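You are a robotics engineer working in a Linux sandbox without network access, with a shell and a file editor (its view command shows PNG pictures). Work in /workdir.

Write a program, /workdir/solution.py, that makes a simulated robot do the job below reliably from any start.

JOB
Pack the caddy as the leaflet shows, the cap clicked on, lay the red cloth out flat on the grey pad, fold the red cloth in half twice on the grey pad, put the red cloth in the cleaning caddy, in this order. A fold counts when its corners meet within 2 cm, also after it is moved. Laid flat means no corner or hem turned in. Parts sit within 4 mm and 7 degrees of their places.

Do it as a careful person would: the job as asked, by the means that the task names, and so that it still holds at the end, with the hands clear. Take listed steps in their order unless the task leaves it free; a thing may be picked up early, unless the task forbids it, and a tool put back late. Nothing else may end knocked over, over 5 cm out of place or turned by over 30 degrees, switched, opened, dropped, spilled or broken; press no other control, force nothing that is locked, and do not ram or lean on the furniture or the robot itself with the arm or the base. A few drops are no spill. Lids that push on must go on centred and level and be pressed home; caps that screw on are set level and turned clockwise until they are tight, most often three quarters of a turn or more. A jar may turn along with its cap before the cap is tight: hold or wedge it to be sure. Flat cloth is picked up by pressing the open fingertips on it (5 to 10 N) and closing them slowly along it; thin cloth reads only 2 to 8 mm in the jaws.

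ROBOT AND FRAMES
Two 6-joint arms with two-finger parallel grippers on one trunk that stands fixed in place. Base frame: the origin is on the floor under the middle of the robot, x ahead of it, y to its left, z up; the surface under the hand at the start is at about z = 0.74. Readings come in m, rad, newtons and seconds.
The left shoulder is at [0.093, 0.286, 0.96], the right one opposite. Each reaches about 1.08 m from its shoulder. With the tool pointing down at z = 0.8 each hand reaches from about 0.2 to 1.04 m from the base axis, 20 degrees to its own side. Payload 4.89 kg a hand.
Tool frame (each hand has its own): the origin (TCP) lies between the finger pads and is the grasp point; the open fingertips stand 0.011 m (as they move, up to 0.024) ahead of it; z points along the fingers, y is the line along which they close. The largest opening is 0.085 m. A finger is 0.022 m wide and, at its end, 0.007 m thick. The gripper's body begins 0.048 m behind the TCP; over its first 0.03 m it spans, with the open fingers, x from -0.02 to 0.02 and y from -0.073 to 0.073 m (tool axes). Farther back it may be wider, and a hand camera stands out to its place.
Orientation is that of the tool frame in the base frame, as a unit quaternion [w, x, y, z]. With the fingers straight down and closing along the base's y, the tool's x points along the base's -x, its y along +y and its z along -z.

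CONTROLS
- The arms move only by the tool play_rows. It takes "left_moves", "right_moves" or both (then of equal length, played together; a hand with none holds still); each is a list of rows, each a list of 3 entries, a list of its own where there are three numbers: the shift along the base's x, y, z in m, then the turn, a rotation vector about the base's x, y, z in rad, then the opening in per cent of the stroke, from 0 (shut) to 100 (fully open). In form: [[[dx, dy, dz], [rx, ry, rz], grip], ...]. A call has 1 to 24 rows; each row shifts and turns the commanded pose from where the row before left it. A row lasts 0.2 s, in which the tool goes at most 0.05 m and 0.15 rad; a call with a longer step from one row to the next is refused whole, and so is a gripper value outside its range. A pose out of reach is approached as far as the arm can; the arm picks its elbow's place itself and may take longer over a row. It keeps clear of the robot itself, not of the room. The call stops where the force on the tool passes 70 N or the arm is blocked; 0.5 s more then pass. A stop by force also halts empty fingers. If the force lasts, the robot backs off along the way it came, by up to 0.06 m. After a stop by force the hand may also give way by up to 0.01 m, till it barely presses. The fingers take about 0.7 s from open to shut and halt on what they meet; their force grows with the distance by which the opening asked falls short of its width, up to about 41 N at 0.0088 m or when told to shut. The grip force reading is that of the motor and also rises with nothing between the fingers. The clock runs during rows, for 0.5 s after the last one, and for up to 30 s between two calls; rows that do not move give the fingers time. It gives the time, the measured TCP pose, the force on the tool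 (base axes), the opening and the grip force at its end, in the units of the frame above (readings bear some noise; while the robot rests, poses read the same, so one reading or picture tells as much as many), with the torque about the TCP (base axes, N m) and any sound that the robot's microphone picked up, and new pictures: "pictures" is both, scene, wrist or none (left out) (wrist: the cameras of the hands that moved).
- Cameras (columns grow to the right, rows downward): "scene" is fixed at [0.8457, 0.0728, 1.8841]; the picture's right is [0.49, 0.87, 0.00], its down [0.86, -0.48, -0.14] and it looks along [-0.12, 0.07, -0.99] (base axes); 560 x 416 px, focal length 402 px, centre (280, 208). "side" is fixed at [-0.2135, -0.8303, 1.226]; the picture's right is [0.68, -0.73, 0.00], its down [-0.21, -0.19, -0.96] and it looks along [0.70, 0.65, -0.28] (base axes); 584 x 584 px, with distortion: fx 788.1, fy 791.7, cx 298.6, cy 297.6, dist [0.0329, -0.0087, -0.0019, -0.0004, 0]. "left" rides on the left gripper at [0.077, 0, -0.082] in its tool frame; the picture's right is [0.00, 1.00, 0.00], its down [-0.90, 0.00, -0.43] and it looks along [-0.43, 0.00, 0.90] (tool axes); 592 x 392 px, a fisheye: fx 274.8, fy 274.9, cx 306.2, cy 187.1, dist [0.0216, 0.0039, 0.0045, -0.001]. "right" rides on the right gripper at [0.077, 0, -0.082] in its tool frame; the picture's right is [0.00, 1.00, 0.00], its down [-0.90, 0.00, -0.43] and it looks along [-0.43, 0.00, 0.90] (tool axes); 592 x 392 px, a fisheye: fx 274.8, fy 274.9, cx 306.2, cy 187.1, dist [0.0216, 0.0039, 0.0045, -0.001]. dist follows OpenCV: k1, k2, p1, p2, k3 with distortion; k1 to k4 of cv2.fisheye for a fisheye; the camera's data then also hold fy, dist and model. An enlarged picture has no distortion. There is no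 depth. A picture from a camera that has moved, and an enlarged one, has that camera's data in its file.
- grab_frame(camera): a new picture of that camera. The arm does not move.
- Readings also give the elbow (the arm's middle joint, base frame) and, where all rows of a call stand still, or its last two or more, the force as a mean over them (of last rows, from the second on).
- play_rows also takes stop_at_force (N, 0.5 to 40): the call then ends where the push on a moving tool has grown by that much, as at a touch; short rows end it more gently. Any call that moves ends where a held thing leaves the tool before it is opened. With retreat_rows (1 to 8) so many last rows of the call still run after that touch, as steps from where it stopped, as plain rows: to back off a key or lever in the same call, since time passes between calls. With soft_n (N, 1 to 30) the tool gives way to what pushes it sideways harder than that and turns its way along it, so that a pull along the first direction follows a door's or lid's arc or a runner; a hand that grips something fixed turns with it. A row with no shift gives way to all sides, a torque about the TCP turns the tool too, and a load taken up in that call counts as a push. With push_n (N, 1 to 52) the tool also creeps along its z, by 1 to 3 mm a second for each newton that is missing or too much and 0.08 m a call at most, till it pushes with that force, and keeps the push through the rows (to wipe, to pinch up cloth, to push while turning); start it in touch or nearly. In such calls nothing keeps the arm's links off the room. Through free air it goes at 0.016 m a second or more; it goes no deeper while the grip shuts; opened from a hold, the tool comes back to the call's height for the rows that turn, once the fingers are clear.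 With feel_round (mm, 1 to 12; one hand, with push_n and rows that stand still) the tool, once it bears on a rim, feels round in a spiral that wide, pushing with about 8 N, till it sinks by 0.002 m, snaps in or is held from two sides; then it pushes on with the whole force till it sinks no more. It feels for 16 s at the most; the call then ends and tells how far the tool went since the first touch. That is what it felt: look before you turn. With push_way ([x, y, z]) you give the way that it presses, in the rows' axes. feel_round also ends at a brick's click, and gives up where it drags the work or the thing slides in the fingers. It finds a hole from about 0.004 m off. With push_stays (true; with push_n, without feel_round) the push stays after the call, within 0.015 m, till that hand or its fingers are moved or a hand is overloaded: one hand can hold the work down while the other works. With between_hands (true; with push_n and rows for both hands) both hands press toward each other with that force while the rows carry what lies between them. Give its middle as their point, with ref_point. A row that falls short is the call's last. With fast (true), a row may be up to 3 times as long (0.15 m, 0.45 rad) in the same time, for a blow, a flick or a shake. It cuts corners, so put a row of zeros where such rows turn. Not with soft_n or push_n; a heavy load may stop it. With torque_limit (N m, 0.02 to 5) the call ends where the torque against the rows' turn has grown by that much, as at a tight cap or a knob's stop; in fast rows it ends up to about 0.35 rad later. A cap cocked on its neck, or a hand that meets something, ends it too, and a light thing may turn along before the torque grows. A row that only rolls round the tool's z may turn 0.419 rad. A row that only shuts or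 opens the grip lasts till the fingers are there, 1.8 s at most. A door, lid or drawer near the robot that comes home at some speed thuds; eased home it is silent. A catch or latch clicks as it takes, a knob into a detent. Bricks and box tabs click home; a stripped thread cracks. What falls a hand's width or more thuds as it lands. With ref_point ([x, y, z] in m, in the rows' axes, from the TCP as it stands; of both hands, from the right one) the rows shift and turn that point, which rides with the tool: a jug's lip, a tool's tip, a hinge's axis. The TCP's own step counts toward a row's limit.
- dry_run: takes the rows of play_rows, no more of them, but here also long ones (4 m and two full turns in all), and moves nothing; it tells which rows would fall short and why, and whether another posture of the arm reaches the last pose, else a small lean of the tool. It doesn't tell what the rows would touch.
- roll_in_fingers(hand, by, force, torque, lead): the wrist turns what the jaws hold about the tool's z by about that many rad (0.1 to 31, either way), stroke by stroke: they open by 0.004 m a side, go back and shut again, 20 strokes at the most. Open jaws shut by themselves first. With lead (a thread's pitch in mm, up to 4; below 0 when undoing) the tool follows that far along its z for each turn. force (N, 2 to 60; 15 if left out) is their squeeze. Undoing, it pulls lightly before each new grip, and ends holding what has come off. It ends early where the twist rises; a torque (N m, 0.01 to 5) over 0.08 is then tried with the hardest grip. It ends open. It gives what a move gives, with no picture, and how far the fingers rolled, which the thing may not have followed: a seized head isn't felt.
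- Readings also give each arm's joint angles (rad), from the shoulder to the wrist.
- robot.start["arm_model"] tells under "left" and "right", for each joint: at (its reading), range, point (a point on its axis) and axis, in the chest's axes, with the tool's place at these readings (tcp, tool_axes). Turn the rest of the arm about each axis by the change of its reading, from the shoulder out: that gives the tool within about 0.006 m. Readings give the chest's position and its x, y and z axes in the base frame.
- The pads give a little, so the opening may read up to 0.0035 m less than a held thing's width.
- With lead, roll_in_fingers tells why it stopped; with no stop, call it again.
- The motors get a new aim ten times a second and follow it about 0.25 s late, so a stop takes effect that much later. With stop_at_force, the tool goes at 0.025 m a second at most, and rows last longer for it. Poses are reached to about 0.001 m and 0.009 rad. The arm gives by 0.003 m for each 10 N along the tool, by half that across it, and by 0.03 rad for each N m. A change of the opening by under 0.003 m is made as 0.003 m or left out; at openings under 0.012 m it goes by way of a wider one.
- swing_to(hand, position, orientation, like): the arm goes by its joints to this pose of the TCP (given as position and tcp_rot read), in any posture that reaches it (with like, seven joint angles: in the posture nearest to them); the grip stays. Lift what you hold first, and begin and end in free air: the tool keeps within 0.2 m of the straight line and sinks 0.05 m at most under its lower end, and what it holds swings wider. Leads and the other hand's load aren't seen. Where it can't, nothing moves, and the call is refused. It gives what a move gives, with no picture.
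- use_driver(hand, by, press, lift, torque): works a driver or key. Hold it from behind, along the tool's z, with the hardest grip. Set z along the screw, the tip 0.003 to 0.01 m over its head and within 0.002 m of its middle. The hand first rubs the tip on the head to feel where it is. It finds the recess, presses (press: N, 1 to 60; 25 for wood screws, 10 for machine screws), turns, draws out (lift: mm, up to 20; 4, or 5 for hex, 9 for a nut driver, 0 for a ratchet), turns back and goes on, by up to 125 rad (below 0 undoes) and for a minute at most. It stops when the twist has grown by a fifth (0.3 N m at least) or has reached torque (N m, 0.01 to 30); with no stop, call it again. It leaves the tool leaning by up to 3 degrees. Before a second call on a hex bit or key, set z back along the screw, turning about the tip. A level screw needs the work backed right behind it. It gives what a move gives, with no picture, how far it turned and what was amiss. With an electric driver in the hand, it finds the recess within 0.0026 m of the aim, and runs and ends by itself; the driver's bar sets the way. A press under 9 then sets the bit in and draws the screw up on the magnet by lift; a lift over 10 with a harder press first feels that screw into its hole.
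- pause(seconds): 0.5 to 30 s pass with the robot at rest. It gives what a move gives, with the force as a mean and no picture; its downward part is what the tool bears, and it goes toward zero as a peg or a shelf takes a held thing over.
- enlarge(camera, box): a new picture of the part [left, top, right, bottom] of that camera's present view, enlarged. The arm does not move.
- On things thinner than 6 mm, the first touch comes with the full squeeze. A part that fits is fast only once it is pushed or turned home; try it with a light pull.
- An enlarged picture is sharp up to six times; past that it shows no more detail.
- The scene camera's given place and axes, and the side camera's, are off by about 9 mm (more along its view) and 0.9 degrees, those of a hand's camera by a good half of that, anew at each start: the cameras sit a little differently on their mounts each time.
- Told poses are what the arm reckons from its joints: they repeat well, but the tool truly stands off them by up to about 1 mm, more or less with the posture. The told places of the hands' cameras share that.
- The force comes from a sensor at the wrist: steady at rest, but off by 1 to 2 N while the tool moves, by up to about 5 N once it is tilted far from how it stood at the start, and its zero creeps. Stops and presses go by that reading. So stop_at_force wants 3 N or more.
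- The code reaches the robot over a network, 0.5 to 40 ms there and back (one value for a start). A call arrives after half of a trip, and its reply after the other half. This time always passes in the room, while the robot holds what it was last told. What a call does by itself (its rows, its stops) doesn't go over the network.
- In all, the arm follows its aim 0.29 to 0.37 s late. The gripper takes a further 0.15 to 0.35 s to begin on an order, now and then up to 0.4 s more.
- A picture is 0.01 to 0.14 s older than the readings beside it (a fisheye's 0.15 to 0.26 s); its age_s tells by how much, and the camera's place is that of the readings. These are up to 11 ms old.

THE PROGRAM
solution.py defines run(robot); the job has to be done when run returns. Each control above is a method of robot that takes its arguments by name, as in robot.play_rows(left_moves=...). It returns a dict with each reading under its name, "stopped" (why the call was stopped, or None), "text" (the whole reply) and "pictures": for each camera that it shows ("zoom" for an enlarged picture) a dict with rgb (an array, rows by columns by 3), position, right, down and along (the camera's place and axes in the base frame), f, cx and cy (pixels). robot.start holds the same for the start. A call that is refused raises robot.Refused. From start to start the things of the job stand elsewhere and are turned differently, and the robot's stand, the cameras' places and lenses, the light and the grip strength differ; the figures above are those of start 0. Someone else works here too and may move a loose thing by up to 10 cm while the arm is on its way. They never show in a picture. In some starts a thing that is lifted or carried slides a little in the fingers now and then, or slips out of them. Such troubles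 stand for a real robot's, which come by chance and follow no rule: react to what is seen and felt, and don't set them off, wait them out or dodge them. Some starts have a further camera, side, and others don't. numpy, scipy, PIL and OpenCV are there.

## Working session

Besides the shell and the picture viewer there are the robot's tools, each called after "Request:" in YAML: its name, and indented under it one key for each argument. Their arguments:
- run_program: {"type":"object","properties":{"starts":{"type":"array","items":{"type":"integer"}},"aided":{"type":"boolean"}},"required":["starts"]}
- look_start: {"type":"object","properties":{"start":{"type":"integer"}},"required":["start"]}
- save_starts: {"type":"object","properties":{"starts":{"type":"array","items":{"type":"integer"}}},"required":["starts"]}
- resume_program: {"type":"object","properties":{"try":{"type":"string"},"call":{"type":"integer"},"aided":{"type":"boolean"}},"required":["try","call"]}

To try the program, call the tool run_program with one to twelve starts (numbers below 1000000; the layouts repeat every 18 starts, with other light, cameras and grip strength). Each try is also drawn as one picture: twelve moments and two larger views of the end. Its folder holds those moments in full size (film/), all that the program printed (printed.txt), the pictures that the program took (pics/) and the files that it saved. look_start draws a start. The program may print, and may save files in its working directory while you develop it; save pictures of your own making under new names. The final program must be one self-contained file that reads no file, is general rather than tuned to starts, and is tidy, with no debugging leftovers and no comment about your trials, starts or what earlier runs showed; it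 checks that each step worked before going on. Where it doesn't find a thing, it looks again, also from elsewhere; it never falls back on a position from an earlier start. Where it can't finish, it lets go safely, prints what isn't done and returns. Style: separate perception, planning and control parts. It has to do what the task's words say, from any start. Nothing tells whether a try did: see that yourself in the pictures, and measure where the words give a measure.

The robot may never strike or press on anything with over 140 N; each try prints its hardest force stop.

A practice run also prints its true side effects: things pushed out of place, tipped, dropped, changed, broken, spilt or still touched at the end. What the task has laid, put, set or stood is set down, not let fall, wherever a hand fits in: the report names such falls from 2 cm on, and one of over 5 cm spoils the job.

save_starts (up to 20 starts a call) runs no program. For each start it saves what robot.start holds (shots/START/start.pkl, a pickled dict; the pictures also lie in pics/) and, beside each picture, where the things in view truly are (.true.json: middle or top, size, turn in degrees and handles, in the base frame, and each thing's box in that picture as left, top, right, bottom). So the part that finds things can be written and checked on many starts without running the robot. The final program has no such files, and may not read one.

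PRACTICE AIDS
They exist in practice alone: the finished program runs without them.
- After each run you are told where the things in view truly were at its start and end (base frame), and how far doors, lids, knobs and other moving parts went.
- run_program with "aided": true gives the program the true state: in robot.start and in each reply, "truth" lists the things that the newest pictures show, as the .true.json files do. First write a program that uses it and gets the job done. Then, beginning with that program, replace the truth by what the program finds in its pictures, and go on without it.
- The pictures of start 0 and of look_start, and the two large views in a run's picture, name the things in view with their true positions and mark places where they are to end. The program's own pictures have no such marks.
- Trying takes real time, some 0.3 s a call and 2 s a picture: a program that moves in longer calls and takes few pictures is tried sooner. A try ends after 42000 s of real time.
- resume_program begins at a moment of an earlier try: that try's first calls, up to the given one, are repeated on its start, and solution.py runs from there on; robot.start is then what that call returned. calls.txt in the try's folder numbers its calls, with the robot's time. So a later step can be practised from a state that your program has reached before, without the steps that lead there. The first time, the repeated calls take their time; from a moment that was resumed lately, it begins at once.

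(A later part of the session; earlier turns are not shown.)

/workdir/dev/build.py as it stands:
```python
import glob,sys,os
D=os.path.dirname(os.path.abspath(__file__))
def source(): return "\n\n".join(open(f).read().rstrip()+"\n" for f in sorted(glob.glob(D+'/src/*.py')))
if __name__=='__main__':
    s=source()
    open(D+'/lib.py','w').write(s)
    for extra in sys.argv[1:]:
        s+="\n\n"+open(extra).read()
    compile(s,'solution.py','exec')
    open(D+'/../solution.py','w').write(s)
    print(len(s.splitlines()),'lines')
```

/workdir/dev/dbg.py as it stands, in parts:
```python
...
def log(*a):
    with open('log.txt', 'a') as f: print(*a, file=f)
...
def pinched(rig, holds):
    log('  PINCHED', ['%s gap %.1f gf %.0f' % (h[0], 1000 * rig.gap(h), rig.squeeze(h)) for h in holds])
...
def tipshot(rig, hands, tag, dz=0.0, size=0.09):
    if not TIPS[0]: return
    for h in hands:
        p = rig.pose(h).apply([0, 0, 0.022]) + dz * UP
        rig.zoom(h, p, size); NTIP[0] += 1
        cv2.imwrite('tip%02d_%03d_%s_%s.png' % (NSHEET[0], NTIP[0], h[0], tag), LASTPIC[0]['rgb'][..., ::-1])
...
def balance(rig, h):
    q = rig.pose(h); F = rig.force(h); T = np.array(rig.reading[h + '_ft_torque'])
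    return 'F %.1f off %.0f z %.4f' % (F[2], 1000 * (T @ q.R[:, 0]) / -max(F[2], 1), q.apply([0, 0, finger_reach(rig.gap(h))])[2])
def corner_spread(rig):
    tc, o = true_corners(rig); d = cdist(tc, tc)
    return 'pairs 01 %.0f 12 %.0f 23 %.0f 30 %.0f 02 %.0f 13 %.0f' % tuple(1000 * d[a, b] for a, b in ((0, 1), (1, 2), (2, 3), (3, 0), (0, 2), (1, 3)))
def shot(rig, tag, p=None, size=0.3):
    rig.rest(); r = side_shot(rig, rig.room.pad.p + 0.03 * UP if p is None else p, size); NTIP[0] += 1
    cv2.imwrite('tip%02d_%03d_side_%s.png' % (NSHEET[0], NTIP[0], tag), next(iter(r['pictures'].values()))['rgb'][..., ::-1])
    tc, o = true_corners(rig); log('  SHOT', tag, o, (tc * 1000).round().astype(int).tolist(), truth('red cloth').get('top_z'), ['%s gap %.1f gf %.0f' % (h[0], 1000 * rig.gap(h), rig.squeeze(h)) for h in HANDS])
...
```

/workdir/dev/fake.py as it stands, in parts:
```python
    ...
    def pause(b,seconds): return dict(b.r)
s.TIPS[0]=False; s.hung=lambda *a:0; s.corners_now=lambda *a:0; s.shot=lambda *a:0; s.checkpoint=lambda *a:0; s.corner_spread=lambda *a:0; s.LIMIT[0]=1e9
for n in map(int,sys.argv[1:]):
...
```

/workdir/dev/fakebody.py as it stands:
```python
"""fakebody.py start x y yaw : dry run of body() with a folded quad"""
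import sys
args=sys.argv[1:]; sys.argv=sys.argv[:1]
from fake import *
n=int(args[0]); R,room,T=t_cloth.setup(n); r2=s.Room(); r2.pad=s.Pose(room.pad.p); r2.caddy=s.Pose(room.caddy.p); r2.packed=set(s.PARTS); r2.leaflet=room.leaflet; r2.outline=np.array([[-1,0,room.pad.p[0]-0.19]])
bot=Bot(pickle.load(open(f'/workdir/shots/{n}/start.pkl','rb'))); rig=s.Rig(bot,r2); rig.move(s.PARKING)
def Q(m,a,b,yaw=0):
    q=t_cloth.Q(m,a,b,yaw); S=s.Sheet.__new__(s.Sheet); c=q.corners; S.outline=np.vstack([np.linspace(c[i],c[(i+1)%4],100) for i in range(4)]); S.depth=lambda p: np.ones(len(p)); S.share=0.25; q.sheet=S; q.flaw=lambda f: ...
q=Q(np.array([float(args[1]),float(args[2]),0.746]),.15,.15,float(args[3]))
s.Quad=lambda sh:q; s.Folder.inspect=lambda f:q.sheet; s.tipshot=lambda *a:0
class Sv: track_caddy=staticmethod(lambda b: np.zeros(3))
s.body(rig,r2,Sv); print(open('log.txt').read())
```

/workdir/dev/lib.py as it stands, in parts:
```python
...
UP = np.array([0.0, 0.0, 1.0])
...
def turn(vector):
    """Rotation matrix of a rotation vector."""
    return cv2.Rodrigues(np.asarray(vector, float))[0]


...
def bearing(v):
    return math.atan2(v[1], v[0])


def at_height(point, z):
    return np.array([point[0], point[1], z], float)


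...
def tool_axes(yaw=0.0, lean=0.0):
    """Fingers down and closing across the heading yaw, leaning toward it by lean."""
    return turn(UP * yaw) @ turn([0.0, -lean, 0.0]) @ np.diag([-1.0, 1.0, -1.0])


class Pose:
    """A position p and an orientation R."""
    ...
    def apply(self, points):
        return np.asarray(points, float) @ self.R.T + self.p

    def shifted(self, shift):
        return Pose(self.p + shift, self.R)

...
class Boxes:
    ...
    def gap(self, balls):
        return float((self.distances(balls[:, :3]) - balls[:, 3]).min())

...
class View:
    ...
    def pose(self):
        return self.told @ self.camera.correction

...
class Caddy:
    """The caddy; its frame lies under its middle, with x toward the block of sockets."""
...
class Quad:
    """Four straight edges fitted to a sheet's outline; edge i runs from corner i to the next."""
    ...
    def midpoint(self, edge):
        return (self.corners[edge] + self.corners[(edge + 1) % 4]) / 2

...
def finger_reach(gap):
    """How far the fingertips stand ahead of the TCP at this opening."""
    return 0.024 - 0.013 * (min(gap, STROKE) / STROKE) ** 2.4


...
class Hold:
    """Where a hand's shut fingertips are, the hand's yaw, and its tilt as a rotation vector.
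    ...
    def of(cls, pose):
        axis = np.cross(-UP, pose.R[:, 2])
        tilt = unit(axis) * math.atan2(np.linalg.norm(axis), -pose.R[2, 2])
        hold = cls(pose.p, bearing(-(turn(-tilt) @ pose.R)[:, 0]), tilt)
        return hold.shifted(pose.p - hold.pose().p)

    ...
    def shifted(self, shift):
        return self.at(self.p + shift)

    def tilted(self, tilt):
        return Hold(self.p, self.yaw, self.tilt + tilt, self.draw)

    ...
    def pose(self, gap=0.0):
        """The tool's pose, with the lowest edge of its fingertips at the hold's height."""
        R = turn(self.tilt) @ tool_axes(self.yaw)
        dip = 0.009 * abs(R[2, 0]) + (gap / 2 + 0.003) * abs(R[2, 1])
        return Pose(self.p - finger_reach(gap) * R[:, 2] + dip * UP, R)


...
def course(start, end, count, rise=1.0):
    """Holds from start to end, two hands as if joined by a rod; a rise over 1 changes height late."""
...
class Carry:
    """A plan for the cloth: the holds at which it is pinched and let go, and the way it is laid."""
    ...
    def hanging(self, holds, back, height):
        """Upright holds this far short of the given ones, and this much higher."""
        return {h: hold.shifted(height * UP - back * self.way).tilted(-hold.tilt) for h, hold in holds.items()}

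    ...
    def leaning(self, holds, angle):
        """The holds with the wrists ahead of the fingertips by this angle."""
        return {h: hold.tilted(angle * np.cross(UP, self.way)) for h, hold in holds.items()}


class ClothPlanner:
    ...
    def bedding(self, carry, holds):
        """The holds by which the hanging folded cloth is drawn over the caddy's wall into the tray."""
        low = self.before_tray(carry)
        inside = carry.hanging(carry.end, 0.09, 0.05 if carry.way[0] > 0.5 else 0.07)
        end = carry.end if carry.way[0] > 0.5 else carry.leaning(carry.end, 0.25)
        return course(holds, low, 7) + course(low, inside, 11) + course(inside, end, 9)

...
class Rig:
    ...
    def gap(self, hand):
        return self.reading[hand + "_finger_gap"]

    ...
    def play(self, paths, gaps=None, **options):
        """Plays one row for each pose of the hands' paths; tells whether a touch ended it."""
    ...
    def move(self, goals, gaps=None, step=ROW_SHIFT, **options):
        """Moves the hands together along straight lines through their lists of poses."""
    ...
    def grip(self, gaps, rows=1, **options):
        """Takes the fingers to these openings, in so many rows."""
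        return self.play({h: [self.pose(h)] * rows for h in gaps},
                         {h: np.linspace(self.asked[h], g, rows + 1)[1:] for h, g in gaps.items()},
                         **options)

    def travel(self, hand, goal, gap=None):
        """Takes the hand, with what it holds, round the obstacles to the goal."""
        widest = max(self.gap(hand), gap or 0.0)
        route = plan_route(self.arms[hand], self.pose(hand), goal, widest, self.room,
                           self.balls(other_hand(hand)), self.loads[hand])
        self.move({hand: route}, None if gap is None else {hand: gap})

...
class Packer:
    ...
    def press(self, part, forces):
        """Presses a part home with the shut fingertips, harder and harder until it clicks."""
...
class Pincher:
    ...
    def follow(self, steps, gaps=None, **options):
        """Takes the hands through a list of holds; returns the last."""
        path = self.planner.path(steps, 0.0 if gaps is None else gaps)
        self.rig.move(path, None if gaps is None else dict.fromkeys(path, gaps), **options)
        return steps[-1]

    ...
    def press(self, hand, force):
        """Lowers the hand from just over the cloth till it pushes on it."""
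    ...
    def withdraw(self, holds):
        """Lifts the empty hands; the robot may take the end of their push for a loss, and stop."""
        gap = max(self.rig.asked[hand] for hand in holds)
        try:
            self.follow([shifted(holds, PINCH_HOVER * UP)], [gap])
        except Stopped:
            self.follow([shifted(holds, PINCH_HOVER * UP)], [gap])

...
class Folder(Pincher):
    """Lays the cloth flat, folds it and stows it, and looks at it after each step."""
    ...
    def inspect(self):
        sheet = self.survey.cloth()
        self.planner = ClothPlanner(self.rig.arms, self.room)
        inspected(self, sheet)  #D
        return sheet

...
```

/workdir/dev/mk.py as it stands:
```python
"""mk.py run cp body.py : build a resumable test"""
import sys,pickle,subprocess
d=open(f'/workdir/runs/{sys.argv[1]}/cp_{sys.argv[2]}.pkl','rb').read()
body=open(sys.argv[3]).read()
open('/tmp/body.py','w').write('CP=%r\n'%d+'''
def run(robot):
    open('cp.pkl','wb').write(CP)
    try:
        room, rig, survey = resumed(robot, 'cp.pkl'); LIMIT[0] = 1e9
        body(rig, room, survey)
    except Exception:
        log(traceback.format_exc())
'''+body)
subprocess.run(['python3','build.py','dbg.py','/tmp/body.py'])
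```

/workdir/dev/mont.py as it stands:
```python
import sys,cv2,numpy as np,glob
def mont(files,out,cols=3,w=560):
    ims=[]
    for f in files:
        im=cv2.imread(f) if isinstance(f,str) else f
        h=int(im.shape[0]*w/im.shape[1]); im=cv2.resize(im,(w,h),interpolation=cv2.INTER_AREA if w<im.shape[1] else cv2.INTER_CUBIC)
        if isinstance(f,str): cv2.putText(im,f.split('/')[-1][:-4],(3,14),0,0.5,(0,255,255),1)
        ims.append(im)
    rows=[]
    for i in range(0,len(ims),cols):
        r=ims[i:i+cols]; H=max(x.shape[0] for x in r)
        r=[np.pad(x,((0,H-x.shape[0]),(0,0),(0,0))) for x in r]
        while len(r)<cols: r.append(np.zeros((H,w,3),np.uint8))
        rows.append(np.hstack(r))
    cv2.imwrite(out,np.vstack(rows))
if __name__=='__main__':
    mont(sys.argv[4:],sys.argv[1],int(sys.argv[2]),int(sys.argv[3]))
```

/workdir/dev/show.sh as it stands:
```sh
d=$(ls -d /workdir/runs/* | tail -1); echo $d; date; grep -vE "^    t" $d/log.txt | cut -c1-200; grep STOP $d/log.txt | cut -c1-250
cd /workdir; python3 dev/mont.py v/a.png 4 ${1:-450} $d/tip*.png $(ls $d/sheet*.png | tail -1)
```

View /workdir/v/a.png

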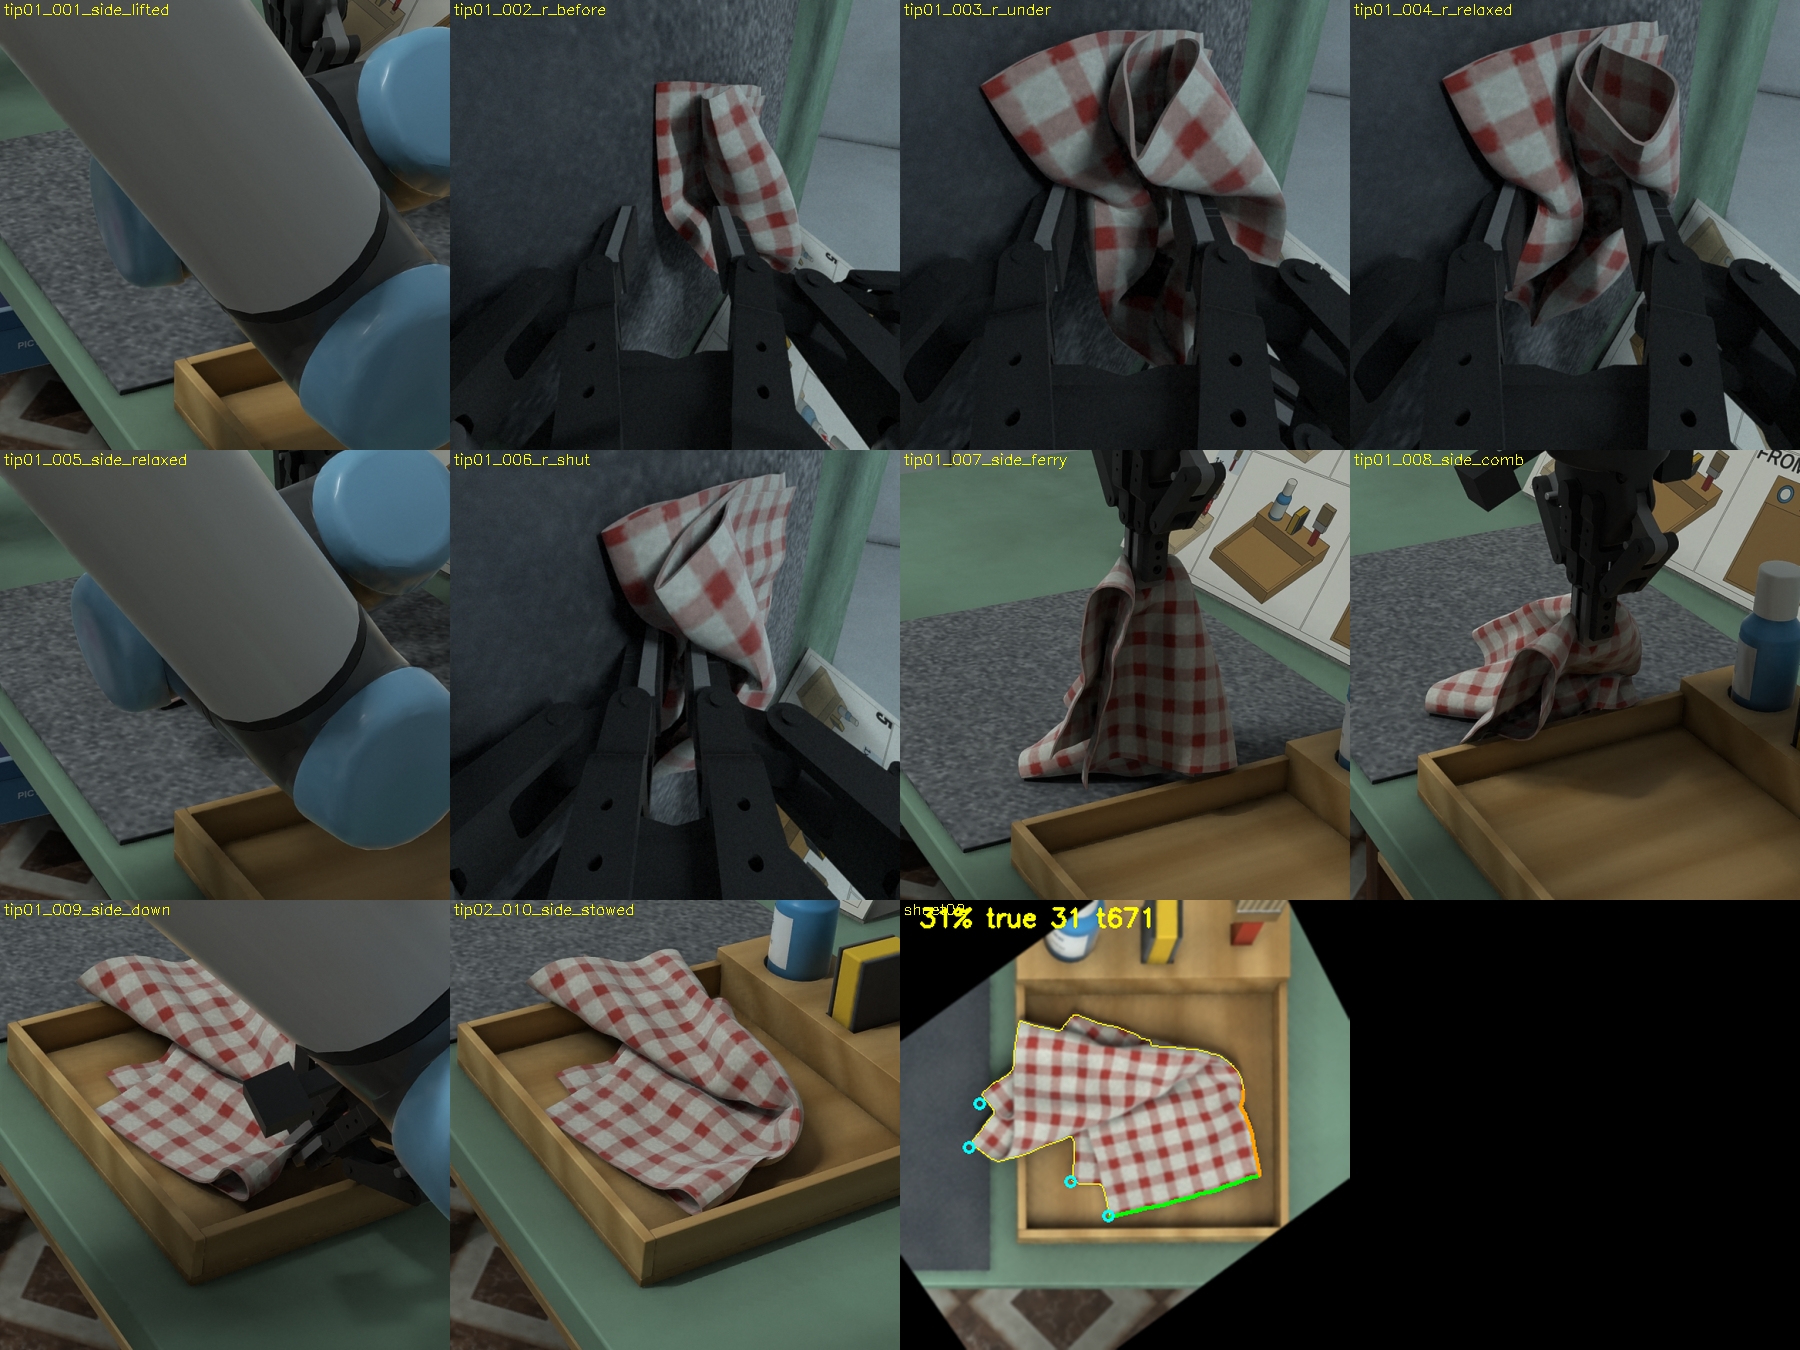

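```bash
cd /workdir/dev; cat > b_p.py <<'EOF'
X = dict(bite=0.032, gap=0.044, step=0.0045, most=0.22, force=9.0, go=True, rub=0.0)
def body(rig, room, survey):
    f = Folder(rig, room, survey)
    quad = Quad(f.inspect()); spine = 0; pl = f.planner; caddy = room.caddy
    out, mid = quad.outs[spine], quad.midpoint(spine); side = np.cross(UP, out)
    log('X', X, mid, out)
    anchor = at_height(mid - X['bite'] * out, room.pad.p[2] + X['step'])
    def at(gap, rise=0.0):
        R = turn(min(math.asin(X['step'] / (gap + 0.007)), X['most']) * side) @ tool_axes(bearing(out) + math.pi / 2)
        c = R[:, 1] * np.sign(R[:, 1] @ out)
        return Pose(anchor + gap / 2 * c - finger_reach(gap) * R[:, 2] + rise * UP, R)
    g = X['gap']
    rig.travel('right', at(g, 0.04), g)
    rig.move({'right': at(g, 0.005)}, step=0.01, stop_at_force=5.0)
    f.press('right', X['force']); sink = rig.pose('right').p[2] - at(g).p[2]; log('  sink %.4f' % sink)
    tipshot(rig, ['right'], 'pressed', 0.01, 0.1)
    for a, b in ((g, 0.032), (0.032, 0.022), (0.022, 0.013)):
        gaps = np.linspace(a, b, 4)[1:]
        rig.play({'right': [at(q, sink - 0.0003).shifted(X['rub'] * (i % 2) * side) for i, q in enumerate(gaps)]}, {'right': gaps})
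        tipshot(rig, ['right'], 'g%.0f' % (1000 * b), 0.01, 0.1); log('  ', balance(rig, 'right'), rig.gap('right'))
    rig.play({'right': [at(0.005, sink)] * 4}, {'right': 0.0}); pinched(rig, ['right'])
    tipshot(rig, ['right'], 'shut', 0.01, 0.1)
    second = Hold.of(rig.pose('right')); way = -caddy.R[:, 1]
    up = {'right': second.shifted(0.05 * UP - 0.01 * out)}
    f.carry(course({'right': second}, up, 7)); tipshot(rig, ['right'], 'up', -0.02, 0.16)
    hang = {'right': second.shifted(0.14 * UP - 0.06 * out).tilted(-second.tilt)}
    f.carry(course(up, hang, 8)); shot(rig, 'hang', rig.pose('right').p - 0.08 * UP)
    if not X['go'] or rig.gap('right') < 0.0037: return
    end = {'right': Hold(caddy.apply(Caddy.TRAY_MIDDLE) + 0.06 * way + 0.008 * UP, bearing(way) + math.pi / 2)}
    carry = Carry(0, {'right': second}, end, way)
    holds = f.carry(course(hang, carry.hanging(end, 0.207, 0.14), 13))
    shot(rig, "ferry", rig.pose("right").p - 0.08 * UP)
    steps = pl.bedding(carry, holds)[4:]
    holds = f.carry(steps + course(steps[-1], carry.leaning(carry.end, 0.5), 3))
    shot(rig, "down", room.caddy.apply(Caddy.TRAY_MIDDLE))
    rig.grip({'right': 0.022})
    f.withdraw(f.follow(course(holds, shifted(holds, 0.012 * carry.way + 0.02 * UP), 4) + [shifted(holds, 0.03 * carry.way + 0.035 * UP)], [0.022] * 5))
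    shot(rig, "stowed", room.caddy.apply(Caddy.TRAY_MIDDLE))
    log("STOWED", corner_spread(rig))
EOF
python3 mk.py 031_start9 fold2 b_p.py; sed -i 's/s.shot=lambda/s.balance=lambda *a:0; s.shot=lambda/' fake.py; python3 fakebody.py 9 0.752 -0.018 -0.16 | cut -c1-150
```

```text
3080 lines
    t2.1 8  l [0.45 0.5  1.05] gap 85.0 gf 0 F [0 0 0] r [ 0.45 -0.5   1.05] gap 85.0 gf 0 F [0 0 0]  
X {'bite': 0.032, 'gap': 0.044, 'step': 0.0045, 'most': 0.22, 'force': 9.0, 'go': True, 'rub': 0.0} [ 0.826  -0.0299  0.746 ] [ 0.9872 -0.1593  0.    
    t6.0 17  r [ 0.8179 -0.0286  0.8078] gap 44.0 gf 0 F [0 0 0]  
    t7.3 4 {'stop_at_force': 5.0} r [ 0.8179 -0.0286  0.7728] gap 44.0 gf 0 F [0 0 0]  
    t9.0 6 {'push_n': 9.0} r [ 0.8179 -0.0286  0.7728] gap 44.0 gf 0 F [0. 0. 9.]  
  press right 0
  sink 0.0050
    t10.1 3  r [ 0.8127 -0.0278  0.774 ] gap 32.0 gf 0 F [0 0 0]  
   0 0.032
    t11.2 3  r [ 0.8088 -0.0272  0.7747] gap 22.0 gf 0 F [0 0 0]  
   0 0.021999999999999992
    t12.3 3  r [ 0.8059 -0.0267  0.7751] gap 13.0 gf 0 F [0 0 0]  
   0 0.012999999999999998
    t13.6 4  r [ 0.802  -0.0261  0.7764] gap 6.0 gf 0 F [0 0 0]  
  PINCHED ['r gap 6.0 gf 0']
    t15.5 7  r [ 0.7922 -0.0245  0.8264] gap 6.0 gf 0 F [0 0 0]  
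    t17.6 8  r [ 0.7376 -0.0157  0.9163] gap 6.0 gf 0 F [0 0 0]  
    t20.7 13  r [ 0.739 -0.198  0.918] gap 6.0 gf 0 F [0 0 0]  
    t26.0 26  r [ 0.739  -0.4129  0.7777] gap 6.0 gf 0 F [0 0 0]  
    t26.9 26  r [ 0.739  -0.4165  0.7765] gap 6.0 gf 0 F [0 0 0]  
    t27.6 1  r [ 0.739  -0.4165  0.7765] gap 22.0 gf 0 F [0 0 0]  
    t29.1 5  r [ 0.739  -0.4463  0.8163] gap 22.0 gf 0 F [0 0 0]  
    t29.8 1  r [ 0.739  -0.4463  0.8563] gap 22.0 gf 0 F [0 0 0]  
STOWED 0
```

Request:
resume_program:
  try: "031_start9"
  call: 315
  aided: true

```text
start 9: the program ran to its end; ended at 650 s after 42 calls; force stops 0; side effects: none; picture: runs/036_start9/film.png
truly, at the start (base frame, m): mister bottle middle [0.864, 0.343, 0.803], turned -60.0 degrees; felt eraser middle [0.842, 0.197, 0.782], turned 113.0 degrees; dusting brush middle [0.662, 0.276, 0.748], turned -7.0 degrees; mister cap middle [1.002, 0.327, 0.756], turned -127.0 degrees; red cloth middle [0.768, 0.305, 0.764], its own corners [[0.742, 0.409, 0.749], [0.796, 0.337, 0.746], [0.712, 0.2, 0.741], [0.725, 0.36, 0.756]], 24% lying open; grey pad top [0.78, -0.035, 0.744], turned -90.0 degrees; cleaning caddy top [0.739, -0.345, 0.746], turned -90.0 degrees; cleaning caddy middle [0.77, -0.345, 0.761], turned -90.0 degrees
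truly, at the end (base frame, m): mister bottle middle [0.872, -0.279, 0.811], turned 175.0 degrees; felt eraser middle [0.87, -0.348, 0.79], turned 90.0 degrees; dusting brush middle [0.872, -0.418, 0.816], turned 90.0 degrees; mister cap middle [0.872, -0.279, 0.864], turned -122.0 degrees; red cloth middle [0.729, -0.319, 0.756], its own corners [[0.803, -0.27, 0.747], [0.712, -0.202, 0.754], [0.718, -0.2, 0.768], [0.797, -0.283, 0.756]], 31% lying open; grey pad top [0.78, -0.035, 0.744], turned -90.0 degrees; cleaning caddy top [0.734, -0.347, 0.746], turned -90.0 degrees; cleaning caddy middle [0.766, -0.346, 0.761], turned -90.0 degrees
```

```bash
sh /workdir/dev/show.sh
```

```text
/workdir/runs/036_start9
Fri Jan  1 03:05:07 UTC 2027
overview caddy  heap (array([ 0.7536, -0.019 ,  0.7697]), array([0.0743, 0.0736, 0.03  ]))
SHEET 1  area 0.259 true 0.26 [[694, 66, 745], [689, 63, 745], [687, 62, 746], [694, 65, 754]] hems ['154/149', '149/133', '148/131', '145/116'] t602 real 8
  QUAD [[814, -101], [839, 44], [688, 67], [666, -82]] len [147. 153. 150. 150.] blunt [3. 1. 4. 2.] dents [2. 3. 2. 2.] bulge 2
X {'bite': 0.032, 'gap': 0.044, 'step': 0.0045, 'most': 0.22, 'force': 9.0, 'go': True, 'rub': 0.0} [ 0.8268 -0.0285  0.7457] [ 0.9859 -0.1674  0.    ]
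  press right F 8.7 off -23 z 0.7463
  sink -0.0001
   F 9.0 off -23 z 0.7469 0.0331
   F 10.9 off -20 z 0.7470 0.0232
   F 12.1 off -14 z 0.7469 0.014
  PINCHED ['r gap 10.8 gf 19']
  SHOT hang 0.11 [[774, 51, 750], [717, 38, 745], [715, 37, 746], [727, 46, 761]] 0.901 ['l gap 21.6 gf 0', 'r gap 10.8 gf 19']
  SHOT ferry 0.15 [[794, -212, 754], [735, -99, 745], [738, -98, 746], [793, -190, 769]] 0.909 ['l gap 21.6 gf 0', 'r gap 10.8 gf 19']
  SHOT down 0.31 [[803, -270, 747], [713, -202, 754], [718, -200, 767], [797, -283, 756]] 0.793 ['l gap 21.6 gf 0', 'r gap 10.4 gf 19']
  SHOT stowed 0.31 [[803, -270, 747], [712, -202, 754], [718, -200, 768], [797, -283, 756]] 0.793 ['l gap 21.6 gf 0', 'r gap 22.3 gf 0']
STOWED pairs 01 114 12 15 23 115 30 17 02 112 13 117
```

View /workdir/v/a.png

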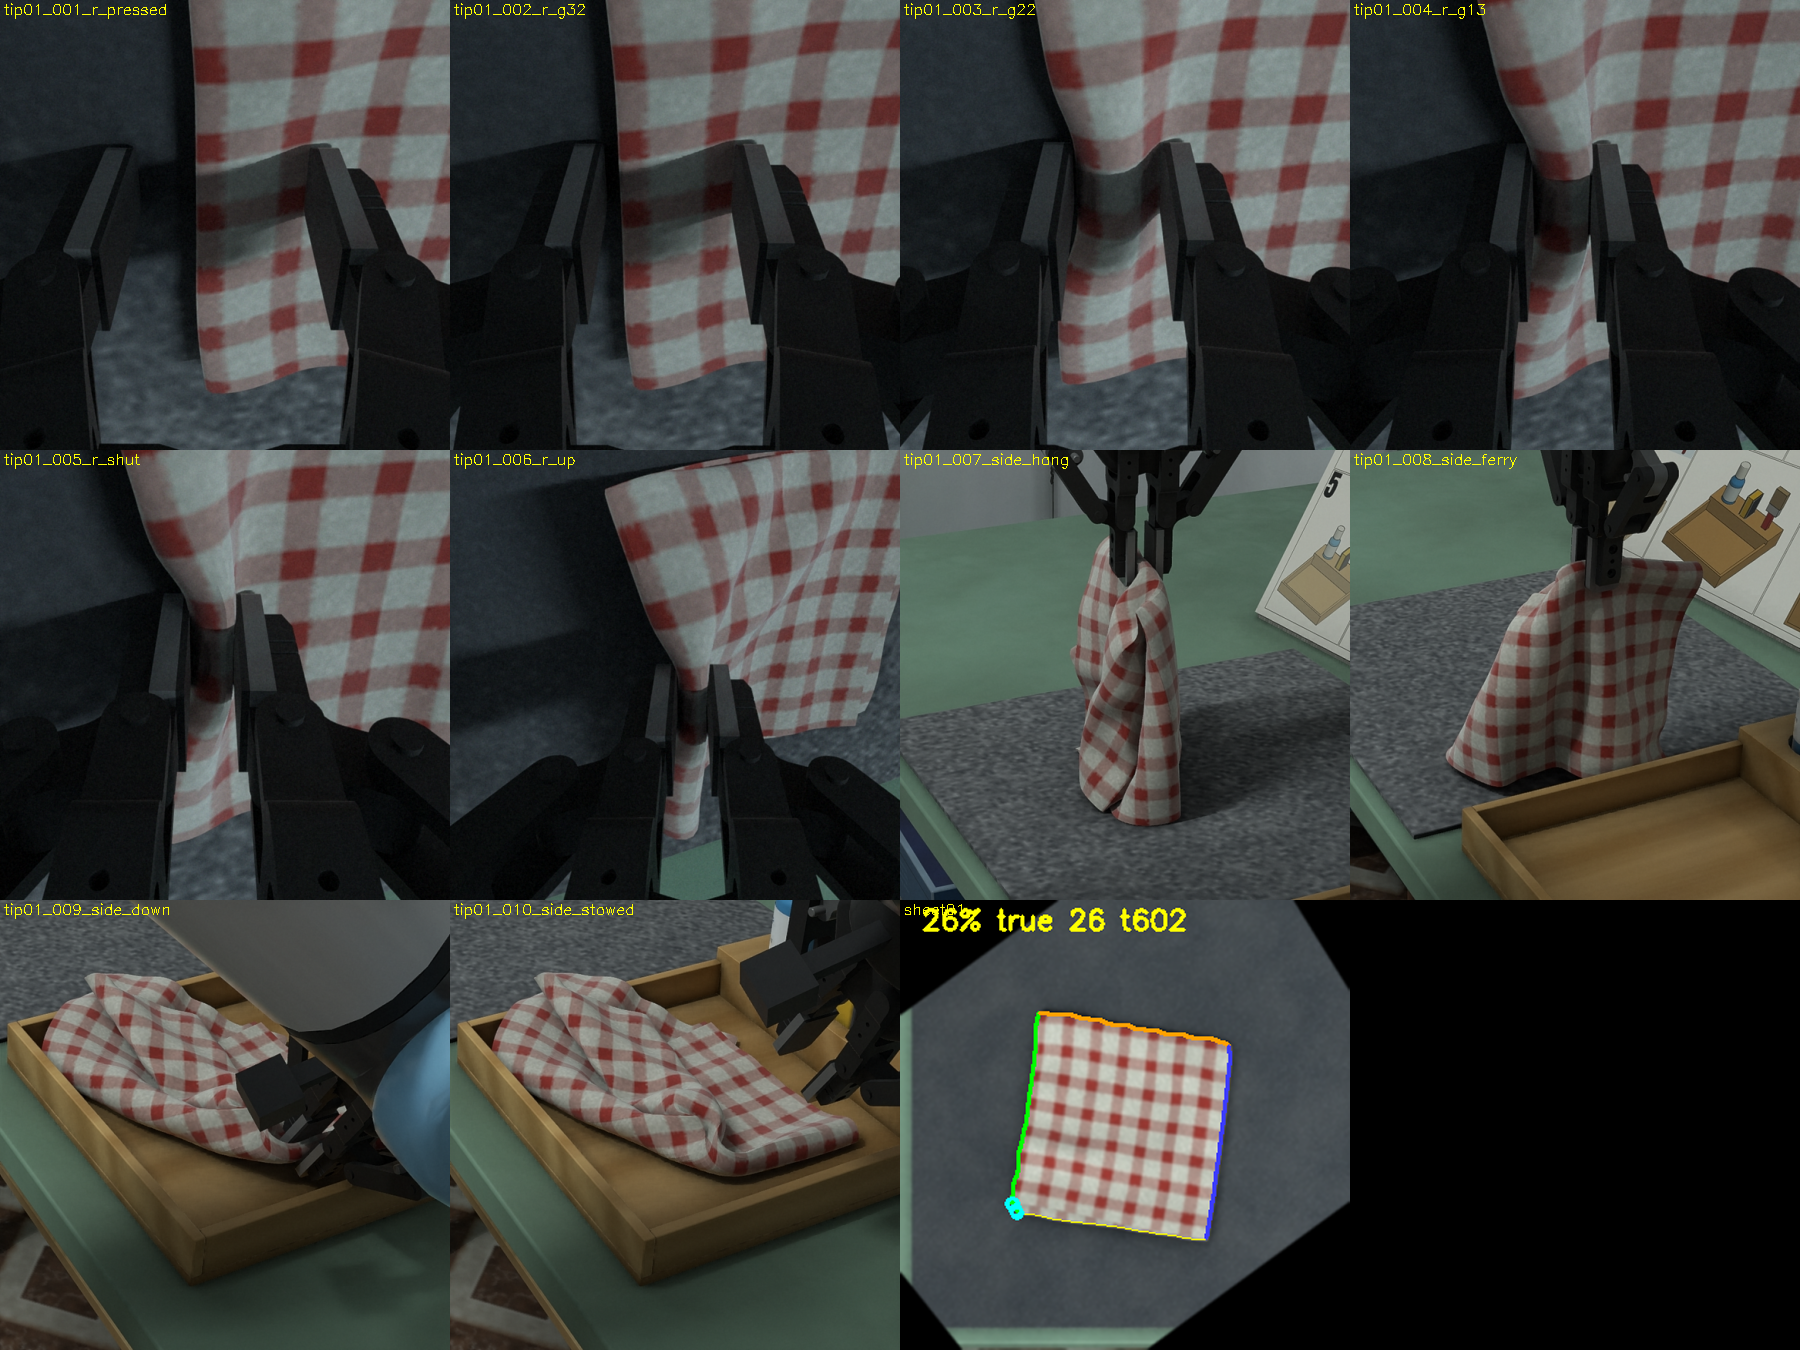

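```bash
cd /workdir/dev; python3 - <<'EOF'
s=open('b_p.py').read()
s=s.replace("bite=0.032, gap=0.044, step=0.0045, most=0.22, force=9.0","bite=0.067, gap=0.078, step=0.0028, most=0.12, force=8.0")
s=s.replace("((g, 0.032), (0.032, 0.022), (0.022, 0.013))","((g, 0.055), (0.055, 0.035), (0.035, 0.016))").replace("np.linspace(a, b, 4)","np.linspace(a, b, 6)").replace("0.01, 0.1)","0.015, 0.15)")
s=s.replace("at(0.005, sink)","at(0.009, sink)")
s=s.replace("second.shifted(0.14 * UP - 0.06 * out)","second.shifted(0.10 * UP - 0.03 * out)")
s=s.replace("caddy.apply(Caddy.TRAY_MIDDLE) + 0.06 * way + 0.008 * UP","caddy.apply(Caddy.TRAY_MIDDLE) + 0.02 * way + 0.006 * UP")
s=s.replace("carry.hanging(end, 0.207, 0.14)","carry.hanging(end, 0.16, 0.09)")
s=s.replace("""    steps = pl.bedding(carry, holds)[4:]
    holds = f.carry(steps + course(steps[-1], carry.leaning(carry.end, 0.5), 3))
""","""    low, inside = carry.hanging(end, 0.145, 0.065), carry.hanging(end, 0.06, 0.035)
    holds = f.carry(course(holds, low, 3) + course(low, inside, 8) + course(inside, end, 7))
""")
s=s.replace("""    rig.grip({'right': 0.022})
    f.withdraw(f.follow(course(holds, shifted(holds, 0.012 * carry.way + 0.02 * UP), 4) + [shifted(holds, 0.03 * carry.way + 0.035 * UP)], [0.022] * 5))
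""","""    gaps = np.linspace(0.016, 0.078, 10)
    f.withdraw(f.follow([shifted(holds, (q - 0.009) / 2 * way) for q in gaps], gaps))
    tipshot(rig, ['right'], 'left', -0.03, 0.22)
""")
open('b_p.py','w').write(s)
EOF
python3 mk.py 031_start9 fold2 b_p.py; python3 fakebody.py 9 0.752 -0.018 -0.16 | cut -c1-150 | tail -12
```

```text
3081 lines
    t13.5 5  r [ 0.7705 -0.021   0.7741] gap 16.0 gf 0 F [0 0 0]  
   0 0.016
    t14.8 4  r [ 0.7671 -0.0204  0.775 ] gap 6.0 gf 0 F [0 0 0]  
  PINCHED ['r gap 6.0 gf 0']
    t16.7 7  r [ 0.7573 -0.0188  0.825 ] gap 6.0 gf 0 F [0 0 0]  
    t18.8 8  r [ 0.7347 -0.0152  0.8748] gap 6.0 gf 0 F [0 0 0]  
    t21.9 13  r [ 0.739 -0.205  0.866] gap 6.0 gf 0 F [0 0 0]  
    t26.0 18  r [ 0.739 -0.365  0.776] gap 6.0 gf 0 F [0 0 0]  
    t28.5 10  r [ 0.739  -0.3995  0.7654] gap 78.0 gf 0 F [0 0 0]  
    t29.2 1  r [ 0.739  -0.3995  0.8054] gap 78.0 gf 0 F [0 0 0]  
STOWED 0
```

Request:
resume_program:
  try: "031_start9"
  call: 315
  aided: true

```text
start 9: the program ran to its end; ended at 647 s after 42 calls; force stops 0; side effects: none; picture: runs/037_start9/film.png
truly, at the start (base frame, m): mister bottle middle [0.864, 0.343, 0.803], turned -60.0 degrees; felt eraser middle [0.842, 0.197, 0.782], turned 113.0 degrees; dusting brush middle [0.662, 0.276, 0.748], turned -7.0 degrees; mister cap middle [1.002, 0.327, 0.756], turned -127.0 degrees; red cloth middle [0.768, 0.305, 0.764], its own corners [[0.742, 0.409, 0.749], [0.796, 0.337, 0.746], [0.712, 0.2, 0.741], [0.725, 0.36, 0.756]], 24% lying open; grey pad top [0.78, -0.035, 0.744], turned -90.0 degrees; cleaning caddy top [0.739, -0.345, 0.746], turned -90.0 degrees; cleaning caddy middle [0.77, -0.345, 0.761], turned -90.0 degrees
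truly, at the end (base frame, m): mister bottle middle [0.871, -0.279, 0.811], turned 175.0 degrees; felt eraser middle [0.87, -0.349, 0.79], turned 90.0 degrees; dusting brush middle [0.872, -0.419, 0.816], turned 91.0 degrees; mister cap middle [0.871, -0.279, 0.864], turned -122.0 degrees; red cloth middle [0.736, -0.334, 0.752], its own corners [[0.802, -0.258, 0.747], [0.8, -0.259, 0.749], [0.797, -0.259, 0.751], [0.804, -0.276, 0.755]], 24% lying open; grey pad top [0.78, -0.035, 0.744], turned -90.0 degrees; cleaning caddy top [0.734, -0.347, 0.746], turned -89.0 degrees; cleaning caddy middle [0.766, -0.347, 0.761], turned -89.0 degrees
```

```bash
sh /workdir/dev/show.sh
```

```text
/workdir/runs/037_start9
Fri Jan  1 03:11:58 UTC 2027
overview caddy  heap (array([ 0.7536, -0.019 ,  0.7697]), array([0.0743, 0.0736, 0.03  ]))
SHEET 1  area 0.259 true 0.26 [[694, 66, 745], [689, 63, 745], [687, 62, 746], [694, 65, 754]] hems ['154/149', '149/133', '148/131', '145/116'] t602 real 6
  QUAD [[814, -101], [839, 44], [688, 67], [666, -82]] len [147. 153. 150. 150.] blunt [3. 1. 4. 2.] dents [2. 3. 2. 2.] bulge 2
X {'bite': 0.067, 'gap': 0.078, 'step': 0.0028, 'most': 0.12, 'force': 8.0, 'go': True, 'rub': 0.0} [ 0.8268 -0.0285  0.7457] [ 0.9859 -0.1674  0.    ]
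  press right F 8.2 off 25 z 0.7456
  sink -0.0000
   F 10.1 off 19 z 0.7460 0.0547
   F 9.9 off 13 z 0.7459 0.0353
   F 12.6 off 6 z 0.7461 0.018
  PINCHED ['r gap 10.8 gf 21']
  SHOT hang 0.1 [[723, 58, 745], [718, 55, 745], [715, 53, 745], [720, 54, 757]] 0.877 ['l gap 21.6 gf 0', 'r gap 9.2 gf 19']
  SHOT ferry 0.1 [[804, -182, 745], [800, -177, 745], [796, -173, 745], [798, -180, 754]] 0.873 ['l gap 21.6 gf 0', 'r gap 8.8 gf 17']
  SHOT down 0.22 [[802, -256, 747], [799, -258, 749], [797, -258, 751], [802, -275, 755]] 0.784 ['l gap 21.6 gf 0', 'r gap 8.8 gf 17']
  SHOT stowed 0.24 [[802, -258, 747], [800, -259, 749], [797, -259, 751], [804, -276, 755]] 0.781 ['l gap 21.6 gf 0', 'r gap 78.5 gf 0']
STOWED pairs 01 3 12 4 23 19 30 20 02 6 13 18
```

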